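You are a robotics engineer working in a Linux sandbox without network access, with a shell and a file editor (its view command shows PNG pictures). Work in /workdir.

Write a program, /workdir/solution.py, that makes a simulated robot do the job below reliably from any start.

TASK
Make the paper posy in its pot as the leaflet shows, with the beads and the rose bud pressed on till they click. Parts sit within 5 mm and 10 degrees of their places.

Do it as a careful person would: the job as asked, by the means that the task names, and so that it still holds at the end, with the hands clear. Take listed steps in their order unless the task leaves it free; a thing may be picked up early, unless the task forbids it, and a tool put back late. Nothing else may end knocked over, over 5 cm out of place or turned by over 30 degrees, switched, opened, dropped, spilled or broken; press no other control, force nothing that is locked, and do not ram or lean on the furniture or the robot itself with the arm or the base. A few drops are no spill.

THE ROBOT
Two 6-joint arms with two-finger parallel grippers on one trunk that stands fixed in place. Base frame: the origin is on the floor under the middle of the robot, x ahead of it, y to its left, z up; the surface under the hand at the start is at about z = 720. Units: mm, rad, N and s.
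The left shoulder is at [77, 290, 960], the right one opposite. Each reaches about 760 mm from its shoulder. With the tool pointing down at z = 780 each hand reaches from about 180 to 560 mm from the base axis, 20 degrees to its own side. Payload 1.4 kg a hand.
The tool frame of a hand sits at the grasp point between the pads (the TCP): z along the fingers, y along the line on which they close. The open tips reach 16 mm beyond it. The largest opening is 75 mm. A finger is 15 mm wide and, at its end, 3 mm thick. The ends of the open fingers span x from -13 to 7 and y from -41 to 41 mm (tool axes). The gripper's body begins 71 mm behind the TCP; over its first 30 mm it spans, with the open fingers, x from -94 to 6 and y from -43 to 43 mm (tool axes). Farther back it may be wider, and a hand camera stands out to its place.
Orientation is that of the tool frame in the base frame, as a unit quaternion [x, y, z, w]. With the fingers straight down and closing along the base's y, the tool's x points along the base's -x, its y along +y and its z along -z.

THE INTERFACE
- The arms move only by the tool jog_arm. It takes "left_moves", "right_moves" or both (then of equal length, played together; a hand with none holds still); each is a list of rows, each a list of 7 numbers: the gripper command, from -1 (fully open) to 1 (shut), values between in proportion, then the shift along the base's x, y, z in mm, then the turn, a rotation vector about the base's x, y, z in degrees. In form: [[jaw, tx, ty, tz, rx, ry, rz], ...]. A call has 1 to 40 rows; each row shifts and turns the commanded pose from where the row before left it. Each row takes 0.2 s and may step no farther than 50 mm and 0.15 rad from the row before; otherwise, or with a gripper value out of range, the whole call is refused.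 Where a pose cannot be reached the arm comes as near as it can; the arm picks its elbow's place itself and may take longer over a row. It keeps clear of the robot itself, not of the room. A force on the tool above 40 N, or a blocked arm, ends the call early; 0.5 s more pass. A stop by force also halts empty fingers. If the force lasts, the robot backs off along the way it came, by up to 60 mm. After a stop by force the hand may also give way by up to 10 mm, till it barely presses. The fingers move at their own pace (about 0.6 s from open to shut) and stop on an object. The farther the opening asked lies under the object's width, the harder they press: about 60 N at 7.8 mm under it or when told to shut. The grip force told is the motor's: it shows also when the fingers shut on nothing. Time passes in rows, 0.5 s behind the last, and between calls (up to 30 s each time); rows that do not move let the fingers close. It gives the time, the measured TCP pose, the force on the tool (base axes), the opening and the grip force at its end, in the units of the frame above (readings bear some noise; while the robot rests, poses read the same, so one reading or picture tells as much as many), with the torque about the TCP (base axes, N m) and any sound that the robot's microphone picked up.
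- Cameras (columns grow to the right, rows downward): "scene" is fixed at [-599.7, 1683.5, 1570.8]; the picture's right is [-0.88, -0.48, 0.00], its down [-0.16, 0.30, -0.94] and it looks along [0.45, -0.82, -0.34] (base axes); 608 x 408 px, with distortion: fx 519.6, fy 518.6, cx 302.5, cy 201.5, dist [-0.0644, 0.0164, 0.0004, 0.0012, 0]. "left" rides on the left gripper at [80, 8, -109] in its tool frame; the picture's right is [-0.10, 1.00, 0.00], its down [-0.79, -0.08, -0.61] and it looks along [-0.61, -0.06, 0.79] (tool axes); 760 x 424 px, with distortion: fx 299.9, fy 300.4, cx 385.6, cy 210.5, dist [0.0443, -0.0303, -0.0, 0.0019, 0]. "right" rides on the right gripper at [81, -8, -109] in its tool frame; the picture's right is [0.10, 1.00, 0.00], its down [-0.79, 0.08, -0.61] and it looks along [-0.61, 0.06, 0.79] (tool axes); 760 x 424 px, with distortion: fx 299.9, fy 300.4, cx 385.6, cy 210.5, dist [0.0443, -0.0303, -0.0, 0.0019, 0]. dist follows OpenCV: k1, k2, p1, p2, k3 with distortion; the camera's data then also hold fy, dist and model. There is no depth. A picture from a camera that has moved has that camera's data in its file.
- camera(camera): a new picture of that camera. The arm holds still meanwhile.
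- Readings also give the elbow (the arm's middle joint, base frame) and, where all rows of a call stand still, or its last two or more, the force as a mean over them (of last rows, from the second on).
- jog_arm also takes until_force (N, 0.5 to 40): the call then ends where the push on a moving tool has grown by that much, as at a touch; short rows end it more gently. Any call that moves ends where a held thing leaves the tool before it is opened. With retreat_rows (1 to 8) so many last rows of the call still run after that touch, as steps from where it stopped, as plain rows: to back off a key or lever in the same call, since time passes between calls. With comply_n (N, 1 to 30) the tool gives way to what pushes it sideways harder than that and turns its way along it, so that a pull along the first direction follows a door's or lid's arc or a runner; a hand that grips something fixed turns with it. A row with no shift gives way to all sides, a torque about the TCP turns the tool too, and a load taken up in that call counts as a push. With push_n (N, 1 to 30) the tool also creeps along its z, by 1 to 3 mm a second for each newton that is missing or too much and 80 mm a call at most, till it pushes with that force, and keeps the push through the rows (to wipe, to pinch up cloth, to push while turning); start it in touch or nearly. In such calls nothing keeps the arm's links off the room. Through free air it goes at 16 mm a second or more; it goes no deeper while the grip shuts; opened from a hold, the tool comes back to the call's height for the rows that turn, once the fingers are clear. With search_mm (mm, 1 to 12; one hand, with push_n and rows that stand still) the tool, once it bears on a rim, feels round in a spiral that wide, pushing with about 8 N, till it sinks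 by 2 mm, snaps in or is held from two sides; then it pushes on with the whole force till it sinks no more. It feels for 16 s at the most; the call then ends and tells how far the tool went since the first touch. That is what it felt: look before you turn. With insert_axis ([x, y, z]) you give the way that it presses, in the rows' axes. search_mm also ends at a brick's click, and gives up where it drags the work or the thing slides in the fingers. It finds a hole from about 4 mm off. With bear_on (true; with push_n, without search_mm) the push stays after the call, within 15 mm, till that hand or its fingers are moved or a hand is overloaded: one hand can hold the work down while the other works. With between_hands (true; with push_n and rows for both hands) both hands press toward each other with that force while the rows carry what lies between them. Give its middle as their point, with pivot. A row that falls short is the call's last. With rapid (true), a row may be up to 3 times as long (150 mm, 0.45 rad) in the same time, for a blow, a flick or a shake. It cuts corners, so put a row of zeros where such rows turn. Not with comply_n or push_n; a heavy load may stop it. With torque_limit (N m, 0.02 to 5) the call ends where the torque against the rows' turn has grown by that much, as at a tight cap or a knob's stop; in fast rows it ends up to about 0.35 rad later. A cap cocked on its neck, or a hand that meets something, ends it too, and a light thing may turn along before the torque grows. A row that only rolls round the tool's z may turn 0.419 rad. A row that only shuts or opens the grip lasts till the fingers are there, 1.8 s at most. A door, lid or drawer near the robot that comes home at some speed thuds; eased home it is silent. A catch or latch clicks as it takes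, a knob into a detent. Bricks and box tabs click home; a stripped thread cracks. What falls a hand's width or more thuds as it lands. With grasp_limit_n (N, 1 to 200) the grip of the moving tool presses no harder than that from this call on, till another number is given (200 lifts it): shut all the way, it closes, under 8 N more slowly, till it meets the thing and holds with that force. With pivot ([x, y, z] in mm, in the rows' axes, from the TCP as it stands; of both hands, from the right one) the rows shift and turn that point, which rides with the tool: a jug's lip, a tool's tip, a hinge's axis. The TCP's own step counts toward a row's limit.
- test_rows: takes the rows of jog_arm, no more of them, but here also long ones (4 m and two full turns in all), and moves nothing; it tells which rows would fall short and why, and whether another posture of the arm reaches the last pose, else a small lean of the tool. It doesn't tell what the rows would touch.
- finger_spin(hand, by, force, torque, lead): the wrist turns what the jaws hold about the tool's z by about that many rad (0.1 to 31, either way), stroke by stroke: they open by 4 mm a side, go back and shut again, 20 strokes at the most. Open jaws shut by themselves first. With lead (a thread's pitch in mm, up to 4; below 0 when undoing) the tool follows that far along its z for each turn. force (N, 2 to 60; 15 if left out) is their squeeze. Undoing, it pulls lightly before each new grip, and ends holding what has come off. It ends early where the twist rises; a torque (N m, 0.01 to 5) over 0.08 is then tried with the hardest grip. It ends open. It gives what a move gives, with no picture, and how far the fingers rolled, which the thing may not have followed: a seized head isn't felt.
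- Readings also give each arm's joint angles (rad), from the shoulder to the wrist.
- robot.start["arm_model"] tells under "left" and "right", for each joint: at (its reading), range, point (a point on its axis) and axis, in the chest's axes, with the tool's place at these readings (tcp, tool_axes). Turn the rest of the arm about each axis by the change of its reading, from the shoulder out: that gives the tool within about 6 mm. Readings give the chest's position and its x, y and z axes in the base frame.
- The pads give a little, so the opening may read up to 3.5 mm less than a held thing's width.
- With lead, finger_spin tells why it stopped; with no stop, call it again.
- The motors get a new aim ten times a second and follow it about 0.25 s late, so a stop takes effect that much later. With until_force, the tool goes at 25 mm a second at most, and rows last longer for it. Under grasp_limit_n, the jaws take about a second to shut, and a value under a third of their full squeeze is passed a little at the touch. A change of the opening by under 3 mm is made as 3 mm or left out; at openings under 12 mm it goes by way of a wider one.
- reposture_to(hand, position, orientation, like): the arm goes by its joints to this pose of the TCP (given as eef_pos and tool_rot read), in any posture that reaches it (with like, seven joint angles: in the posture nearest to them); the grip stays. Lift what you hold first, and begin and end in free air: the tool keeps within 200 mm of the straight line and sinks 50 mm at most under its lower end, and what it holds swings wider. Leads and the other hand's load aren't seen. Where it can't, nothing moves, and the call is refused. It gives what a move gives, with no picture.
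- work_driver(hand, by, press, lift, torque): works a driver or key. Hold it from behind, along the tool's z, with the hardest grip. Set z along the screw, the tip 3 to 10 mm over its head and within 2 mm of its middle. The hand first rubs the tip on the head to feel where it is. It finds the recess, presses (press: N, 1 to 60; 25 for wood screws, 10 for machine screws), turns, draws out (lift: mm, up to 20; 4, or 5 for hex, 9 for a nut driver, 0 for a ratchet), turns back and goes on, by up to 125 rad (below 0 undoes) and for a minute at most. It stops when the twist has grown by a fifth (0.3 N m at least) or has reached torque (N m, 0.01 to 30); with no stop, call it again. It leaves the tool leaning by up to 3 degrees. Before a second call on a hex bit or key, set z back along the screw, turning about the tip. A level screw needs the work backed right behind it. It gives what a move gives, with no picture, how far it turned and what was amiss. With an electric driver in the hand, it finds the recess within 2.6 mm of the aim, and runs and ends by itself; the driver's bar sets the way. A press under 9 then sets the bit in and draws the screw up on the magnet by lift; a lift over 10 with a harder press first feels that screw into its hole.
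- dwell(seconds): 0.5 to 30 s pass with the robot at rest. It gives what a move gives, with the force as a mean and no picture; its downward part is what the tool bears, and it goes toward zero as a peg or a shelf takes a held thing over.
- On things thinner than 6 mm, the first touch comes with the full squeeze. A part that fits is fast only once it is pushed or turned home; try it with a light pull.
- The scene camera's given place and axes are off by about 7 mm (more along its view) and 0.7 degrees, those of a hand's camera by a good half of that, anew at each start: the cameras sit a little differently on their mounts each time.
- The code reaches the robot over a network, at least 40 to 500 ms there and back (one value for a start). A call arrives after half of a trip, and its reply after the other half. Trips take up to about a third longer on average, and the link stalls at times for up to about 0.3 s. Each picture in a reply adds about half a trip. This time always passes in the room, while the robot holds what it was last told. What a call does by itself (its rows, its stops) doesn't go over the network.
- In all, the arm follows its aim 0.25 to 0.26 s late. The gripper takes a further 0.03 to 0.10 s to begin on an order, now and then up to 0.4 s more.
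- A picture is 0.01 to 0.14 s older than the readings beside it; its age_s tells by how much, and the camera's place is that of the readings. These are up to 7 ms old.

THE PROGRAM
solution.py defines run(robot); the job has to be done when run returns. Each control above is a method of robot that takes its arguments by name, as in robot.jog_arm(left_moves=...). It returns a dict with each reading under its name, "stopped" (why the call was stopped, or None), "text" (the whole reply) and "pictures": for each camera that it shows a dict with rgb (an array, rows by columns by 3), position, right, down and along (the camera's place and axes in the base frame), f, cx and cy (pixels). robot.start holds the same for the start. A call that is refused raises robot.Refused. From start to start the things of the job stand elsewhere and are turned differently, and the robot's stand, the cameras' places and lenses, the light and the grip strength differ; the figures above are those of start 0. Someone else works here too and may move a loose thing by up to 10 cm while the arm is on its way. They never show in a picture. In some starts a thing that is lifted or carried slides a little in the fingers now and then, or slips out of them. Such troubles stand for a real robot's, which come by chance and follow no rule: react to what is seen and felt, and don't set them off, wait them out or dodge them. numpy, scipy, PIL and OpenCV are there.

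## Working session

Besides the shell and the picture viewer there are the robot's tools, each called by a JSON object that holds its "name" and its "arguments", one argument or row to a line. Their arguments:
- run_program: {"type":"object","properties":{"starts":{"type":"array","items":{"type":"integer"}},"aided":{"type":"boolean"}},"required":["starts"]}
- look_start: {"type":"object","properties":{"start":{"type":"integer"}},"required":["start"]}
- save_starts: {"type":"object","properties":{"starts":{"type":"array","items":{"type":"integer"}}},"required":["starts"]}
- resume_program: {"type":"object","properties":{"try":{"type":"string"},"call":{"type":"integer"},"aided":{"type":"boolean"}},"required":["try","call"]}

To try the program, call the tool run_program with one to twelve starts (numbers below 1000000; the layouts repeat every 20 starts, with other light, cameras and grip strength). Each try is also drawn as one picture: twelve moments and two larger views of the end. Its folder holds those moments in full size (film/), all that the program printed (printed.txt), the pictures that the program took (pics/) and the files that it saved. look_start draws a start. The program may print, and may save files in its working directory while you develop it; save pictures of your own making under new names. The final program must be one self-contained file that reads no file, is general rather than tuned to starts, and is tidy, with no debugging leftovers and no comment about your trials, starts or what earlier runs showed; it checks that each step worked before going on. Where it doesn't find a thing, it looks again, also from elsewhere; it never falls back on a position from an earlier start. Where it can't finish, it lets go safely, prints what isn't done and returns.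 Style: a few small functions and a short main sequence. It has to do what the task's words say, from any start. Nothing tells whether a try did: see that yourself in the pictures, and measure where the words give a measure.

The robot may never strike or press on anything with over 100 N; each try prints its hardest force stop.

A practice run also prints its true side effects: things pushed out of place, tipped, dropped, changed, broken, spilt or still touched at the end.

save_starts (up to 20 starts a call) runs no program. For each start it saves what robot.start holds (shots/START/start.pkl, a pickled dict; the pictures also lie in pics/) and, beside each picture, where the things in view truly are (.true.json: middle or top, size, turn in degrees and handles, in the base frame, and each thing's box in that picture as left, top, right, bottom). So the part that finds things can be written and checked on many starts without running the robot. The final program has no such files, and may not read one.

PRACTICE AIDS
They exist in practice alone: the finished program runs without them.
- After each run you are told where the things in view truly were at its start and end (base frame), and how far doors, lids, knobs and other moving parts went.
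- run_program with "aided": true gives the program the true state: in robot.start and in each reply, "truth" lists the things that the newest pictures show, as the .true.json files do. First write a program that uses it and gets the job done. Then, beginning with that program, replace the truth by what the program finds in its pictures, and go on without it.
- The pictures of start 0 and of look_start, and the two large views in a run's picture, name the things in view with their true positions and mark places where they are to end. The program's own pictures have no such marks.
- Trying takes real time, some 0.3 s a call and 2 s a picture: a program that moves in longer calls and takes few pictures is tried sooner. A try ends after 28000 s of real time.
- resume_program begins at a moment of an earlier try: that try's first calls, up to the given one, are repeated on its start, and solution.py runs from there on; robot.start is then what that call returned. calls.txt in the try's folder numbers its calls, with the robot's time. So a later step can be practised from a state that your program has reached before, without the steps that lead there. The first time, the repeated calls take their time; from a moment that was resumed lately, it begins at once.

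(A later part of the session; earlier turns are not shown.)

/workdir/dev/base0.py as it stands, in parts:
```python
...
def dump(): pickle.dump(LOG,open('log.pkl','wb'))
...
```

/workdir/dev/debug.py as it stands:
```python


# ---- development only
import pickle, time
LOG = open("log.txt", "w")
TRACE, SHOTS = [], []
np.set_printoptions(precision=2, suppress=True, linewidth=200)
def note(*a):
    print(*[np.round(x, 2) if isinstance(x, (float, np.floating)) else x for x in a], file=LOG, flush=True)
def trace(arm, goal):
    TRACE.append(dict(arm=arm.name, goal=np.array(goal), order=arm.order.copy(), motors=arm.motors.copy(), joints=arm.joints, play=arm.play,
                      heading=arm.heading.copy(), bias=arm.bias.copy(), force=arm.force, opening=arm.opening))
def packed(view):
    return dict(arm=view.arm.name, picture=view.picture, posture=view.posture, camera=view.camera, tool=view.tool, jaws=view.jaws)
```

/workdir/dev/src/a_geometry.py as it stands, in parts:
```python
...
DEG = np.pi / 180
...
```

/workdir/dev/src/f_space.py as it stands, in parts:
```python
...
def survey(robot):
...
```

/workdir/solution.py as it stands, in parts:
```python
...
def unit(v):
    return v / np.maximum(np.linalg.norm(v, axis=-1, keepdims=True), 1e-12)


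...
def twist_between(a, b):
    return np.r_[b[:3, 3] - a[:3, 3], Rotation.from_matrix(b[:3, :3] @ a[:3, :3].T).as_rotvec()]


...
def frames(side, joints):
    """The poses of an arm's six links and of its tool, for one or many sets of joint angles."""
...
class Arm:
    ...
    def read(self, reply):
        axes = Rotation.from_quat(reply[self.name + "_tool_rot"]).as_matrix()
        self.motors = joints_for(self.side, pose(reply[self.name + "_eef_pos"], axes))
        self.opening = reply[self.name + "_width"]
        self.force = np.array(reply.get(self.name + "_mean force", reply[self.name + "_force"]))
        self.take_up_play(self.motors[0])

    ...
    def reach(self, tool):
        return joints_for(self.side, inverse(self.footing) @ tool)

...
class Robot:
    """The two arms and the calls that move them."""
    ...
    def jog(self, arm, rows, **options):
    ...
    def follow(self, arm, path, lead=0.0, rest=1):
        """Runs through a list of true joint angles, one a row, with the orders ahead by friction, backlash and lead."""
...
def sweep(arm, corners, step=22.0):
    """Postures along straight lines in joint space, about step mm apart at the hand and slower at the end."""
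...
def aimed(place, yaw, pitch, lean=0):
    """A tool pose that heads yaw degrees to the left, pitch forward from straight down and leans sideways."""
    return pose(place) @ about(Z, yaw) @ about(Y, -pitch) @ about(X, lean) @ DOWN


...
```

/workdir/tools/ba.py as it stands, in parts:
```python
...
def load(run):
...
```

{"name": "run_program", "arguments": {
  "starts": [0,2,5,9]
}}

```text
start 0: the program ran to its end; ended at 160 s after 93 calls; force stops 0; side effects: none; picture: runs/011_start0/film.png
truly, at the start (base frame, mm): posy pot middle [518.0, -77.0, 763.0], turned 86.0 degrees; paper leaf middle [489.0, -257.0, 782.0], turned 0.0 degrees; paper leaf middle [489.0, -323.0, 782.0], turned 0.0 degrees; paper leaf middle [489.0, -389.0, 782.0], turned 0.0 degrees; short stem middle [490.0, 152.0, 770.0], turned -90.0 degrees; star flower middle [358.0, -331.0, 728.0], turned 110.0 degrees; short stem middle [490.0, 102.0, 770.0], turned -90.0 degrees; star flower middle [328.0, -483.0, 728.0], turned 117.0 degrees; short stem middle [490.0, 52.0, 770.0], turned -90.0 degrees; star flower middle [477.0, -464.0, 728.0], turned 164.0 degrees; long stem middle [490.0, 2.0, 791.0], turned -90.0 degrees; rose calyx middle [613.0, 180.0, 725.0], turned 120.0 degrees; large petal cup middle [365.0, -86.0, 733.0], turned -58.0 degrees; middle petal cup middle [346.0, 134.0, 733.0], turned -97.0 degrees; small petal cup middle [524.0, -186.0, 732.0], turned 71.0 degrees; yellow bead middle [382.0, -198.0, 727.0], turned 45.0 degrees
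truly, at the end (base frame, mm): posy pot middle [518.0, -77.0, 763.0], turned 86.0 degrees; paper leaf middle [489.0, -257.0, 782.0], turned 0.0 degrees; paper leaf middle [489.0, -323.0, 782.0], turned 0.0 degrees; paper leaf middle [489.0, -389.0, 782.0], turned 0.0 degrees; short stem middle [490.0, 152.0, 770.0], turned -90.0 degrees; star flower middle [358.0, -331.0, 728.0], turned 110.0 degrees; short stem middle [490.0, 102.0, 770.0], turned -90.0 degrees; star flower middle [328.0, -483.0, 728.0], turned 117.0 degrees; short stem middle [490.0, 52.0, 770.0], turned -90.0 degrees; star flower middle [477.0, -464.0, 728.0], turned 164.0 degrees; long stem middle [490.0, 2.0, 791.0], turned -90.0 degrees; rose calyx middle [613.0, 180.0, 725.0], turned 120.0 degrees; large petal cup middle [365.0, -86.0, 733.0], turned -58.0 degrees; middle petal cup middle [346.0, 134.0, 733.0], turned -97.0 degrees; small petal cup middle [524.0, -186.0, 732.0], turned 71.0 degrees; yellow bead middle [382.0, -198.0, 727.0], turned 45.0 degrees

start 2: the program ran to its end; ended at 150 s after 93 calls; force stops 0; side effects: none; picture: runs/011_start2/film.png
truly, at the start (base frame, mm): posy pot middle [536.0, -174.0, 763.0], turned -11.0 degrees; paper leaf middle [539.0, -307.0, 782.0], turned 0.0 degrees; paper leaf middle [539.0, -373.0, 782.0], turned 0.0 degrees; paper leaf middle [539.0, -439.0, 782.0], turned 0.0 degrees; short stem middle [540.0, 102.0, 770.0], turned -90.0 degrees; star flower middle [462.0, -312.0, 728.0], turned -75.0 degrees; short stem middle [540.0, 52.0, 770.0], turned -90.0 degrees; star flower middle [447.0, -460.0, 728.0], turned 17.0 degrees; short stem middle [540.0, 2.0, 770.0], turned -90.0 degrees; star flower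 middle [437.0, -229.0, 728.0], turned 84.0 degrees; long stem middle [540.0, -48.0, 791.0], turned -90.0 degrees; rose calyx middle [436.0, 63.0, 725.0], turned -42.0 degrees; large petal cup middle [385.0, -28.0, 733.0], turned -21.0 degrees; middle petal cup middle [725.0, 94.0, 733.0], turned -23.0 degrees; small petal cup middle [691.0, -455.0, 732.0], turned 96.0 degrees; yellow bead middle [366.0, -279.0, 727.0], turned -147.0 degrees
truly, at the end (base frame, mm): posy pot middle [536.0, -174.0, 763.0], turned -11.0 degrees; paper leaf middle [539.0, -307.0, 782.0], turned 0.0 degrees; paper leaf middle [539.0, -373.0, 782.0], turned 0.0 degrees; paper leaf middle [539.0, -439.0, 782.0], turned 0.0 degrees; short stem middle [540.0, 102.0, 770.0], turned -90.0 degrees; star flower middle [462.0, -312.0, 728.0], turned -75.0 degrees; short stem middle [540.0, 52.0, 770.0], turned -90.0 degrees; star flower middle [447.0, -460.0, 728.0], turned 17.0 degrees; short stem middle [540.0, 2.0, 770.0], turned -90.0 degrees; star flower middle [437.0, -229.0, 728.0], turned 84.0 degrees; long stem middle [540.0, -48.0, 791.0], turned -90.0 degrees; rose calyx middle [436.0, 63.0, 725.0], turned -42.0 degrees; large petal cup middle [385.0, -28.0, 733.0], turned -21.0 degrees; middle petal cup middle [725.0, 94.0, 733.0], turned -23.0 degrees; small petal cup middle [691.0, -455.0, 732.0], turned 96.0 degrees; yellow bead middle [366.0, -279.0, 727.0], turned -147.0 degrees

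start 5: the program ran to its end; ended at 140 s after 93 calls; force stops 0; side effects: none; picture: runs/011_start5/film.png
truly, at the start (base frame, mm): posy pot middle [424.0, -341.0, 763.0], turned -117.0 degrees; paper leaf middle [539.0, -307.0, 782.0], turned 0.0 degrees; paper leaf middle [539.0, -373.0, 782.0], turned 0.0 degrees; paper leaf middle [539.0, -439.0, 782.0], turned 0.0 degrees; short stem middle [540.0, 102.0, 770.0], turned -90.0 degrees; star flower middle [431.0, -130.0, 728.0], turned 113.0 degrees; short stem middle [540.0, 52.0, 770.0], turned -90.0 degrees; star flower middle [500.0, -508.0, 728.0], turned -12.0 degrees; short stem middle [540.0, 2.0, 770.0], turned -90.0 degrees; star flower middle [386.0, -486.0, 728.0], turned -166.0 degrees; long stem middle [540.0, -48.0, 791.0], turned -90.0 degrees; rose calyx middle [748.0, 97.0, 725.0], turned -29.0 degrees; large petal cup middle [408.0, 107.0, 733.0], turned 146.0 degrees; middle petal cup middle [558.0, -150.0, 733.0], turned -176.0 degrees; small petal cup middle [670.0, -490.0, 732.0], turned 156.0 degrees; yellow bead middle [477.0, 113.0, 727.0], turned -97.0 degrees
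truly, at the end (base frame, mm): posy pot middle [424.0, -341.0, 763.0], turned -117.0 degrees; paper leaf middle [539.0, -307.0, 782.0], turned 0.0 degrees; paper leaf middle [539.0, -373.0, 782.0], turned 0.0 degrees; paper leaf middle [539.0, -439.0, 782.0], turned 0.0 degrees; short stem middle [540.0, 102.0, 770.0], turned -90.0 degrees; star flower middle [431.0, -130.0, 728.0], turned 113.0 degrees; short stem middle [540.0, 52.0, 770.0], turned -90.0 degrees; star flower middle [500.0, -508.0, 728.0], turned -12.0 degrees; short stem middle [540.0, 2.0, 770.0], turned -90.0 degrees; star flower middle [386.0, -486.0, 728.0], turned -166.0 degrees; long stem middle [540.0, -48.0, 791.0], turned -90.0 degrees; rose calyx middle [748.0, 97.0, 725.0], turned -29.0 degrees; large petal cup middle [408.0, 107.0, 733.0], turned 146.0 degrees; middle petal cup middle [558.0, -150.0, 733.0], turned -176.0 degrees; yellow bead middle [477.0, 113.0, 727.0], turned -97.0 degrees; yellow bead middle [589.0, -32.0, 727.0], turned -1.0 degrees

start 9: the program ran to its end; ended at 146 s after 93 calls; force stops 0; side effects: none; picture: runs/011_start9/film.png
truly, at the start (base frame, mm): posy pot middle [641.0, -493.0, 763.0], turned -148.0 degrees; paper leaf middle [539.0, -307.0, 782.0], turned 0.0 degrees; paper leaf middle [539.0, -373.0, 782.0], turned 0.0 degrees; paper leaf middle [539.0, -439.0, 782.0], turned 0.0 degrees; short stem middle [540.0, 102.0, 770.0], turned -90.0 degrees; star flower middle [372.0, -65.0, 728.0], turned -141.0 degrees; short stem middle [540.0, 52.0, 770.0], turned -90.0 degrees; star flower middle [550.0, -209.0, 728.0], turned 171.0 degrees; short stem middle [540.0, 2.0, 770.0], turned -90.0 degrees; star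 flower middle [467.0, -370.0, 728.0], turned 127.0 degrees; long stem middle [540.0, -48.0, 791.0], turned -90.0 degrees; rose calyx middle [447.0, 75.0, 725.0], turned 122.0 degrees; large petal cup middle [357.0, 113.0, 733.0], turned -15.0 degrees; middle petal cup middle [591.0, -15.0, 733.0], turned 171.0 degrees; small petal cup middle [388.0, -358.0, 732.0], turned -118.0 degrees; yellow bead middle [440.0, -215.0, 727.0], turned -20.0 degrees
truly, at the end (base frame, mm): posy pot middle [641.0, -493.0, 763.0], turned -148.0 degrees; paper leaf middle [539.0, -307.0, 782.0], turned 0.0 degrees; paper leaf middle [539.0, -373.0, 782.0], turned 0.0 degrees; paper leaf middle [539.0, -439.0, 782.0], turned 0.0 degrees; short stem middle [540.0, 102.0, 770.0], turned -90.0 degrees; star flower middle [372.0, -65.0, 728.0], turned -141.0 degrees; short stem middle [540.0, 52.0, 770.0], turned -90.0 degrees; star flower middle [550.0, -209.0, 728.0], turned 171.0 degrees; short stem middle [540.0, 2.0, 770.0], turned -90.0 degrees; star flower middle [467.0, -370.0, 728.0], turned 127.0 degrees; long stem middle [540.0, -48.0, 791.0], turned -90.0 degrees; rose calyx middle [447.0, 75.0, 725.0], turned 122.0 degrees; large petal cup middle [357.0, 113.0, 733.0], turned -15.0 degrees; middle petal cup middle [591.0, -15.0, 733.0], turned 171.0 degrees; small petal cup middle [388.0, -358.0, 732.0], turned -118.0 degrees; yellow bead middle [440.0, -215.0, 727.0], turned -20.0 degrees
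```

```bash
cd /workdir; ls runs
```

```text
002_start1
003_start0
004_start0
005_start0
006_start0
006_start1
006_start2
007_start0
008_start3
009_start0
010_start0
011_start0
011_start2
011_start5
011_start9
```

```bash
cd /workdir
cat > /tmp/t2.py <<'EOF'
exec(open('/workdir/tools/lib.py').read())
np.set_printoptions(precision=1,suppress=True,linewidth=220)
for s in (0,5):
    T=pickle.load(open(f'/workdir/runs/011_start{s}/trace.pkl','rb'))
    print('start',s)
    for t in T[20:]:
        side=1 if t['arm']=='right' else -1
        e=twist_between(frames(side,t['goal'])[-1],frames(side,t['joints'])[-1])
        print(t['arm'][0],'jerr',(t['joints']-t['goal'])*1000,'lead',(t['order']-t['motors'])*1000,'head',t['heading'],'xyz',e[:3])
EOF
python /tmp/t2.py | head -60
```

```text
start 0
l jerr [ -1.5 -11.6  18.6 -14.9  -1.3  -1.2] lead [  3.9  15.9 -23.   11.6   4.5   4.4] head [ 1.  1. -1. -1.  1.  1.] xyz [-0.1  0.7  0.3]
l jerr [ -1.1  -9.4  21.7 -12.2  -5.9   1.2] lead [ -1.3  13.7 -17.3   8.7   2.8  -4.4] head [-1.  1.  1. -1. -1. -1.] xyz [-1.9  0.5 -1.2]
l jerr [-1.  -5.8 12.7 -5.7 -4.7  1.5] lead [ 3.4  1.3 -8.3  9.4  7.9 -4.7] head [ 1. -1.  1.  1.  1. -1.] xyz [-1.3  1.2 -1.1]
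l jerr [ 2.3 -4.7  6.  -2.5 -2.5 -2.8] lead [ 0.1  0.2 -1.6 -1.   5.6  6. ] head [ 1. -1.  1. -1.  1.  1.] xyz [-1.3  0.1 -0.3]
l jerr [-3.5 -3.4  9.1 -0.4 -2.9 -4.2] lead [ 1.1  7.8 -4.7  4.  -0.2  1. ] head [-1.  1.  1.  1. -1. -1.] xyz [-1.7  1.4 -1. ]
l jerr [-3.6 -7.9 10.7 -0.4 -3.  -1.5] lead [ 1.2  3.4 -6.3  4.   6.2  4.7] head [-1. -1.  1.  1.  1.  1.] xyz [-2.4  0.3 -1.3]
r jerr [ 0.2 -3.2  5.1 -3.8 -0.1  0. ] lead [ 2.2  7.5 -9.5  0.4  3.3 -3.2] head [ 1.  1. -1. -1.  1. -1.] xyz [-0.2 -0.1  0. ]
r jerr [ 0.2  1.8 -1.   2.1  4.5 -1.1] lead [ 3.4  2.6 -3.4  1.6 -1.4 -2.1] head [ 0.7  1.  -1.   1.   1.  -1. ] xyz [ 0.2 -0.8 -0.4]
r jerr [  0.2  -1.6  13.5 -12.   -0.8  -0.9] lead [ 0.4 -2.9 -9.2  8.5 -2.4  4.1] head [ 0.4 -1.   1.  -1.  -1.   1. ] xyz [-0.3 -0.1 -2.8]
r jerr [ 0.2 -0.2  3.7 -3.5 -0.5  3.3] lead [ 0.9  4.6 -8.1  7.2  2.1 -0.1] head [ 0.1  1.  -1.   1.   0.5  1. ] xyz [-0.2  0.2 -0.9]
r jerr [ 0.9 -4.7 10.8 -7.7  1.9  4. ] lead [ -3.3   9.  -15.2  11.4  -3.4  -7.2] head [-1.   1.  -1.   1.  -0.5 -1. ] xyz [-0.6 -0.2 -0.7]
r jerr [-0.1 -3.2  6.7 -7.5  0.1  3.1] lead [ -2.3   7.6 -11.1  11.2  -3.3  -6.3] head [-1.  1. -1.  1. -1. -1.] xyz [ 0.2  0.2 -0.3]
r jerr [-0.1 -3.4  5.  -5.5  0.1  2.3] lead [-1.9  7.7 -9.4  9.3 -3.3 -5.5] head [-0.7  1.  -1.   1.  -1.  -1. ] xyz [0.2 0.2 0.2]
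r jerr [-0.1 -2.7  4.2 -5.4  0.1  2.3] lead [-0.6  7.1 -8.6  9.2 -3.3 -5.5] head [-0.4  1.  -1.   1.  -1.  -1. ] xyz [0.3 0.3 0.1]
r jerr [ 1.4 -2.7  6.7 -7.5  2.3  4.4] lead [ -3.8   7.  -11.1  11.3  -5.6  -7.6] head [-1.  1. -1.  1. -1. -1.] xyz [-0.   0.5 -0.5]
r jerr [ 1.  -0.5  1.5 -2.5  1.9  4.2] lead [-3.4  4.9 -5.9  6.2 -5.1 -7.4] head [-1.  1. -1.  1. -1. -1.] xyz [-0.   0.4 -0.1]
r jerr [ 1.  -0.5  1.5 -2.5  1.9  4.2] lead [-3.4  4.9 -5.9  6.2 -5.1 -7.4] head [-1.  1. -1.  1. -1. -1.] xyz [-0.   0.4 -0.1]
r jerr [ 1.  -0.5  1.5 -2.5  1.9  4.2] lead [-3.4  4.9 -5.9  6.2 -5.1 -7.4] head [-1.  1. -1.  1. -1. -1.] xyz [-0.   0.4 -0.1]
r jerr [ 1.3  1.4  2.1 -2.7  3.2  2.7] lead [-3.7 -5.9  1.6  6.4 -6.4 -5.9] head [-1.  -1.   0.8  1.  -1.  -1. ] xyz [-0.   0.2 -1. ]
r jerr [ 0.9  0.8 -4.   1.5 -0.1  5.2] lead [-3.3 -5.2 -0.4  2.3 -3.1 -8.4] head [-1. -1. -1.  1. -1. -1.] xyz [-0.   0.8  0.6]
r jerr [ 0.8  0.1  6.5 -6.4 -0.5  5.2] lead [-3.2 -4.5 -2.1  3.  -1.9 -8.4] head [-1.  -1.   1.  -1.  -0.7 -1. ] xyz [-0.4  0.5 -1.7]
r jerr [  0.1   5.1 -11.3   7.7   3.5   3.9] lead [ 2.3 -0.7  6.9 -3.9 -6.8 -0.7] head [ 1.  1. -1.  1. -1.  1.] xyz [ 0.5 -0.1  0.4]
r jerr [ 1.1  2.3 -9.6  6.1  2.2  0.6] lead [ 0.7 -6.7 14.  -9.5 -5.5 -3.8] head [ 0.9 -1.   1.  -1.  -1.  -1. ] xyz [0.2 0.4 1.3]
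r jerr [  0.5   6.7 -18.   11.   -1.5  -2.1] lead [ -2.9 -11.1  22.4 -14.4  -1.7  -1.1] head [-1. -1.  1. -1. -1. -1.] xyz [0.3 0.9 1.4]
r jerr [ -1.4   6.8 -18.1  11.1  -1.4   0.5] lead [ -1.  -11.2  22.5 -14.5   4.6   2.7] head [-1. -1.  1. -1.  1.  1.] xyz [0.9 0.3 1.4]
r jerr [-0.7  1.4 -0.9 -0.8  3.1  0.4] lead [-1.7  2.9 -3.5  4.6  0.1 -3.6] head [-1.  1. -1.  1.  1. -1.] xyz [ 0.8 -0.4 -0.4]
r jerr [-0.2 -4.   9.1 -7.2  4.5 -1. ] lead [ 0.1 -0.5 -5.8 11.  -7.7 -2.2] head [ 0.5 -1.   0.7  1.  -1.  -1. ] xyz [ 0.7 -0.6 -0.4]
r jerr [  1.3   8.  -15.4   5.5   0.5   1. ] lead [ 0.8 -3.6 11.  -1.7 -3.7  2.2] head [ 0.9  1.  -1.   1.  -1.   1. ] xyz [0.7 1.5 0.2]
r jerr [-0.7  3.6 -5.7  1.1 -3.7 -3. ] lead [-1.7 -8.  10.1 -4.6  0.5 -0.2] head [-1. -1.  1. -1. -1. -1.] xyz [ 0.4  0.6 -0.2]
r jerr [-2.1 -2.4 11.4 -7.6 -1.8 -0.2] lead [ 4.5 -2.  -7.   4.1  5.   3.4] head [ 1. -1.  1. -1.  1.  1.] xyz [ 0.2 -0.9 -1.8]
r jerr [ 0.4  0.8  0.8  2.4  3.9 -0.4] lead [ 2.   3.5 -5.2  1.3 -0.8  3.6] head [ 1.  1. -1.  1.  1.  1.] xyz [-0.2 -0.9 -0.7]
r jerr [ 0.4 -1.9  1.2 -3.9 -1.   0.2] lead [ 0.6 -0.9 -5.6  0.6 -2.2  3. ] head [ 0.3 -0.6 -1.  -1.  -1.   1. ] xyz [0.3 0.8 0.7]
r jerr [ 0.4  0.3 -2.8  4.   2.6  0.6] lead [-1.3  4.1 -1.6 -0.2  0.3  1.3] head [-0.5  1.  -1.   1.   0.9  0.6] xyz [-0.1 -0.4  0.5]
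r jerr [  0.2   8.5 -11.3   8.7   2.8   0.7] lead [ -3.1 -12.9  15.7 -12.2  -6.   -1.6] head [-0.9 -1.   1.  -1.  -1.  -0.3] xyz [ 0.2 -0.3 -1.2]
r jerr [  0.2   8.4 -10.8   8.2   2.8   0.7] lead [ -3.8 -12.8  15.2 -11.7  -6.   -3.9] head [-1. -1.  1. -1. -1. -1.] xyz [ 0.2 -0.3 -1.3]
r jerr [  0.2   8.4 -10.8   8.2   2.8   0.7] lead [ -3.8 -12.8  15.2 -11.7  -6.   -3.9] head [-1. -1.  1. -1. -1. -1.] xyz [ 0.2 -0.3 -1.3]
r jerr [ 0.4  8.4 -6.   5.5  4.8  1.7] lead [ -2.8 -12.8  10.4  -9.1  -8.   -4.9] head [-1. -1.  1. -1. -1. -1.] xyz [ 0.5 -0.3 -1.6]
r jerr [ 0.4  8.4 -6.   5.5  4.8  1.7] lead [ -2.8 -12.8  10.4  -9.1  -8.   -4.9] head [-1. -1.  1. -1. -1. -1.] xyz [ 0.5 -0.3 -1.6]
r jerr [ 0.4  8.4 -6.   5.5  4.8  1.7] lead [ -2.8 -12.8  10.4  -9.1  -8.   -4.9] head [-1. -1.  1. -1. -1. -1.] xyz [ 0.5 -0.3 -1.6]
r jerr [ 0.1  8.2 -5.7  5.5  4.7  1.5] lead [ -2.5 -12.6  10.1  -9.1  -7.9  -4.7] head [-1. -1.  1. -1. -1. -1.] xyz [ 0.5 -0.4 -1.6]
r jerr [-3.5  3.2  0.6 -1.3 -0.9  0.4] lead [ 6.  -7.6  3.8 -2.2 -2.3  2.8] head [ 1. -1.  1. -1. -1.  1.] xyz [ 0.7 -0.9 -1.2]
r jerr [-2.4  1.6 -1.6  0.8 -0.4 -0.2] lead [ 4.8 -6.   0.7  2.9  3.1  0.6] head [ 1.  -1.  -0.2  1.   0.9  0.1] xyz [ 0.7 -0.5 -0.1]
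r jerr [-0.3 -0.9  6.4 -5.4  0.3  0.8] lead [ 2.7 -3.5 -2.   3.2  2.9  0.9] head [ 1.  -1.   1.  -0.6  1.   0.5] xyz [-0.5 -0.5 -1.3]
r jerr [ 0.8 -1.1  5.8 -4.   3.1  2.1] lead [  1.6   4.9 -10.2   7.7  -2.   -5.3] head [ 1.   0.9 -1.   1.   0.3 -1. ] xyz [-0.6 -0.6 -1.2]
r jerr [ 1.2 -0.6  4.4 -8.9 -1.5  5.1] lead [ 1.2 -3.8 -8.8 12.7 -1.7 -1.9] head [ 1. -1. -1.  1. -1.  1.] xyz [-0.1  1.1 -0.5]
r jerr [ 1.  -0.1  3.1 -6.   4.3  1.3] lead [-3.4  0.9 -7.5  9.7 -1.2 -4.5] head [-1.   0.2 -1.   1.   1.  -1. ] xyz [ 0.5  0.  -0.6]
r jerr [ 1.   1.6  0.9 -3.1  6.9  1.6] lead [ -6.4  -0.3  -5.3   6.8 -10.2  -4.8] head [-1.   0.3 -1.   1.  -1.  -1. ] xyz [ 0.8 -0.3 -0.7]
r jerr [ 1.   1.8 -1.7 -4.2  1.2  2.2] lead [-6.2 -6.2 -2.7  7.9 -4.4 -5.4] head [-1. -1. -1.  1. -1. -1.] xyz [0.9 1.1 0.2]
r jerr [-0.5 -0.4  3.3 -7.   1.3  2.3] lead [-1.1 -4.   1.1  3.5 -4.5 -5.5] head [ 0.1 -1.   1.  -1.  -1.  -1. ] xyz [ 0.7  0.1 -0.4]
r jerr [ 1.4 -1.   2.7 -5.7  1.2 -0.2] lead [ 1.  -0.1 -7.1  9.5 -4.4 -3. ] head [ 1.  -0.2 -1.   1.  -1.  -1. ] xyz [ 0.2  0.6 -0.1]
r jerr [-0.3  2.   2.9 -4.2 -1.9 -3.3] lead [-2.1  2.4 -7.3  7.9 -1.3  1.6] head [-1.   1.  -1.   1.  -1.  -0.5] xyz [ 0.   0.1 -1.3]
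start 5
l jerr [-2.8 -8.4 11.6 -6.9 -5.8 -2.9] lead [  5.2  12.7 -16.    3.4   9.    6.1] head [ 1.  1. -1. -1.  1.  1.] xyz [-0.5  0.9  0.4]
l jerr [ 2.5  1.3  6.6 -1.1  6.7 -0.8] lead [ -4.9   3.   -2.2  -2.4 -10.   -2.4] head [-1.  1.  1. -1. -1. -1.] xyz [-1.1  0.4 -3. ]
l jerr [-2.3  2.3  1.7 -2.  -0.7  1.7] lead [ 4.7 -6.7  2.7  5.7  3.9 -4.9] head [ 1. -1.  1.  1.  1. -1.] xyz [ 0.5  0.6 -1.4]
l jerr [3.6 3.4 0.  2.  2.7 4.1] lead [-1.2 -7.8  4.4 -5.6  0.4 -0.9] head [ 1. -1.  1. -1.  1.  1.] xyz [-0.7 -0.5 -0.9]
l jerr [ 5.8  1.9  4.3 -1.   9.1  9.3] lead [ -8.2   2.5   0.1   4.5 -12.3 -12.5] head [-1.  1.  1.  1. -1. -1.] xyz [-1.5  0.5 -1.6]
l jerr [ 5.8 -2.   8.8 -0.4  5.1  4.9] lead [-8.2 -2.4 -4.4  4.  -1.9 -1.7] head [-1. -1.  1.  1.  1.  1.] xyz [-1.7 -0.6 -2. ]
r jerr [ 0.3 -1.9 -6.6  1.8 -3.1  1.7] lead [ 2.1  6.2  2.2 -5.2 -0.1  1.5] head [ 1.  1. -1. -1. -1.  1.] xyz [0.9 1.5 2.6]
```

```bash
cd /workdir && cat > /tmp/t3.py <<'EOF'
exec(open('/workdir/tools/lib.py').read())
np.set_printoptions(precision=2,suppress=True,linewidth=220)
R=[]
for s in (0,2,5,9):
    T=pickle.load(open(f'/workdir/runs/011_start{s}/trace.pkl','rb'))[26:]
    for a,b in zip(T,T[1:]):
        side=1 if a['arm']=='right' else -1
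        F=lambda q:frames(side,q)[-1]
        du=twist_between(F(a['order']),F(b['order']));dm=twist_between(F(a['motors']),F(b['motors']));e=twist_between(F(b['goal']),F(b['joints']))
        R.append((np.linalg.norm(du[:3]),np.linalg.norm(du[3:])/DEG,np.linalg.norm(dm[:3]),np.linalg.norm(dm[3:])/DEG,*e[:3]))
R=np.array(R);R=R[R[:,0].argsort()]
print(R[R[:,0]<1.6]);print(R[:,4:].mean(0),R[:,4:].std(0))
EOF
python /tmp/t3.py
```

```text
[[ 0.    0.    0.    0.   -0.03  0.41 -0.1 ]
 [ 0.    0.    0.    0.   -0.03  0.41 -0.1 ]
 [ 0.    0.    0.41  0.11 -0.03  0.41 -0.1 ]
 [ 0.    0.    0.    0.    0.51 -0.35 -1.55]
 [ 0.    0.    0.    0.    0.19 -0.29 -1.27]
 [ 0.    0.    0.    0.    0.51 -0.35 -1.55]
 [ 0.    0.    0.1   0.   -0.5   0.81 -1.82]
 [ 0.    0.    0.1   0.    0.51 -0.45 -1.55]
 [ 0.    0.    0.    0.   -0.2  -0.38 -0.12]
 [ 0.    0.    0.    0.   -0.2  -0.38 -0.12]
 [ 0.    0.    0.1   0.   -0.2  -0.38 -0.12]
 [ 0.    0.    0.14  0.   -0.84 -0.27 -2.  ]
 [ 0.    0.    0.    0.11 -0.47  0.15 -1.93]
 [ 0.    0.    0.14  0.   -0.47  0.15 -1.93]
 [ 0.    0.    0.    0.   -0.84 -0.27 -2.  ]
 [ 0.    0.    0.1   0.   -0.57  0.15 -2.03]
 [ 0.    0.    0.1   0.   -1.33 -0.02 -0.75]
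 [ 0.    0.    0.14  0.   -0.94 -0.56  0.14]
 [ 0.    0.    0.1   0.11 -0.89 -0.22 -2.1 ]
 [ 0.    0.    0.1   0.    0.27  0.47 -1.46]
 [ 0.    0.    0.    0.    0.27  0.26 -0.78]
 [ 0.    0.    0.    0.1   0.69  0.19 -0.27]
 [ 0.    0.    0.    0.    0.27  0.47 -1.46]
 [ 0.01  0.01  0.    0.   -0.45  0.76 -1.82]
 [ 0.04  0.05  0.1   0.   -0.45  0.76 -1.82]
 [ 0.18  0.24  0.1   0.    0.69  0.19 -0.27]
 [ 0.18  0.24  0.64  0.26  0.79  0.19 -0.27]
 [ 0.18  0.24  0.1   0.   -0.62 -0.51 -0.26]
 [ 0.26  0.41  0.47  0.43  0.39  0.03 -1.19]
 [ 0.26  0.41  0.78  0.19  0.27  0.26 -0.78]
 [ 0.28  0.37  0.59  0.43 -0.46 -0.45 -0.31]
 [ 0.29  0.1   0.98  0.16  0.2   0.22 -0.31]
 [ 0.3   0.07  0.3   0.03  0.24  0.25  0.59]
 [ 0.44  0.09  0.1   0.    0.19 -0.29 -1.27]
 [ 0.51  0.    1.06  0.16  0.36  0.47 -1.46]
 [ 0.55  0.44  2.07  0.49  1.05 -0.86  0.21]
 [ 0.56  0.39  0.88  0.   -0.5  -0.53  0.02]
 [ 0.56  0.39  0.14  0.24 -0.36 -0.35 -0.32]
 [ 0.57  0.45  0.24  0.25  0.35 -0.34  0.19]
 [ 0.59  0.08  0.24  0.   -0.65  0.27 -1.79]
 [ 0.59  0.08  0.    0.   -0.5   0.14 -1.89]
 [ 0.6   0.08  0.66  0.1   0.17  0.16  0.19]
 [ 0.6   0.08  0.17  0.    0.27  0.25  0.09]
 [ 0.61  0.19  1.22  0.16 -0.66  0.7  -1.5 ]
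 [ 0.66  0.4   1.09  0.28 -0.85  0.36 -0.58]
 [ 0.66  0.13  0.37  0.   -0.07  0.3  -1.01]
 [ 0.69  0.42  3.2   0.34 -0.77  0.82 -0.5 ]
 [ 0.72  0.09  0.14  0.   -0.24  0.18 -1.27]
 [ 0.72  0.1   0.14  0.    0.29 -0.48 -0.57]
 [ 0.73  0.13  0.    0.   -0.04  0.04  0.05]
 [ 0.77  0.4   0.64  0.4   0.15  0.32  0.09]
 [ 0.79  0.52  0.85  0.25  0.87  0.26  1.44]
 [ 0.83  0.39  1.72  0.   -0.99 -1.69 -0.58]
 [ 1.03  0.21  0.71  0.11 -0.42  0.46 -0.3 ]
 [ 1.07  0.38  0.44  0.36 -0.95 -0.04 -1.01]
 [ 1.07  0.37  0.71  0.2   0.75 -0.31 -0.67]
 [ 1.09  0.44  1.88  0.55 -0.62 -1.54  0.48]
 [ 1.14  0.53  3.12  0.25  0.19 -0.29 -1.17]
 [ 1.17  0.48  0.7   0.28  0.08 -0.85  0.32]
 [ 1.18  0.4   0.17  0.14 -0.56 -0.61 -1.19]
 [ 1.23  0.43  0.98  0.28 -0.4   0.05 -1.61]
 [ 1.25  0.4   0.92  0.36 -0.6   0.92 -1.49]
 [ 1.26  0.08  1.7   0.06 -0.46 -0.51 -1.3 ]
 [ 1.35  0.52  0.65  0.23  0.78 -0.39  0.06]
 [ 1.45  0.41  0.24  0.2  -0.5   0.14 -1.89]
 [ 1.47  0.73  2.87  0.38 -0.32 -0.06 -2.76]
 [ 1.48  0.44  1.53  0.5  -0.17  0.27  0.54]
 [ 1.52  0.38  1.17  0.14  0.74 -0.51 -0.11]]
[-0.13  0.03 -0.54] [0.61 0.55 0.98]
```

```bash
cd /workdir && cat > dev/e7.py <<'EOF'
def run(link):
    robot = Robot(link)
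    views = survey(robot)
    pickle.dump(dict(start=link.start, views=[packed(v) for v in views]), open("survey.pkl", "wb"))
    rng = np.random.default_rng(int(abs(link.start["left_eef_pos"][0]) * 10))
    arm = robot.arms[rng.integers(2)]
    tool = aimed((rng.uniform(330, 420), rng.uniform(-80, 60), 950), arm.side * rng.uniform(10, 60), rng.uniform(15, 30), rng.uniform(-20, 20))
    robot.follow(arm, sweep(arm, [arm.joints, arm.reach(tool)]))
    d = unit(np.r_[rng.uniform(-1, 1, 2), -1])
    out = []
    for size in rng.permutation([0.03, 0.06, 0.12, 0.25, 0.5]):
        robot.jog(arm, [[-1, *map(float, d * 1.5), 0, 0, 0]] * 5)
        for i in range(5):
            robot.jog(arm, [[-1, *map(float, d * size), 0, 0, 0]] * 10 + [[-1, 0, 0, 0, 0, 0, 0]])
            out.append((size, i, *(frames(arm.side, arm.motors)[-1][:3, 3] - d * size * 10 * i)))
        d = -d
    pickle.dump(out, open("creep.pkl", "wb"))
EOF
cat dev/src/*.py dev/debug.py dev/e7.py > solution.py
```

```text
(no output)
```

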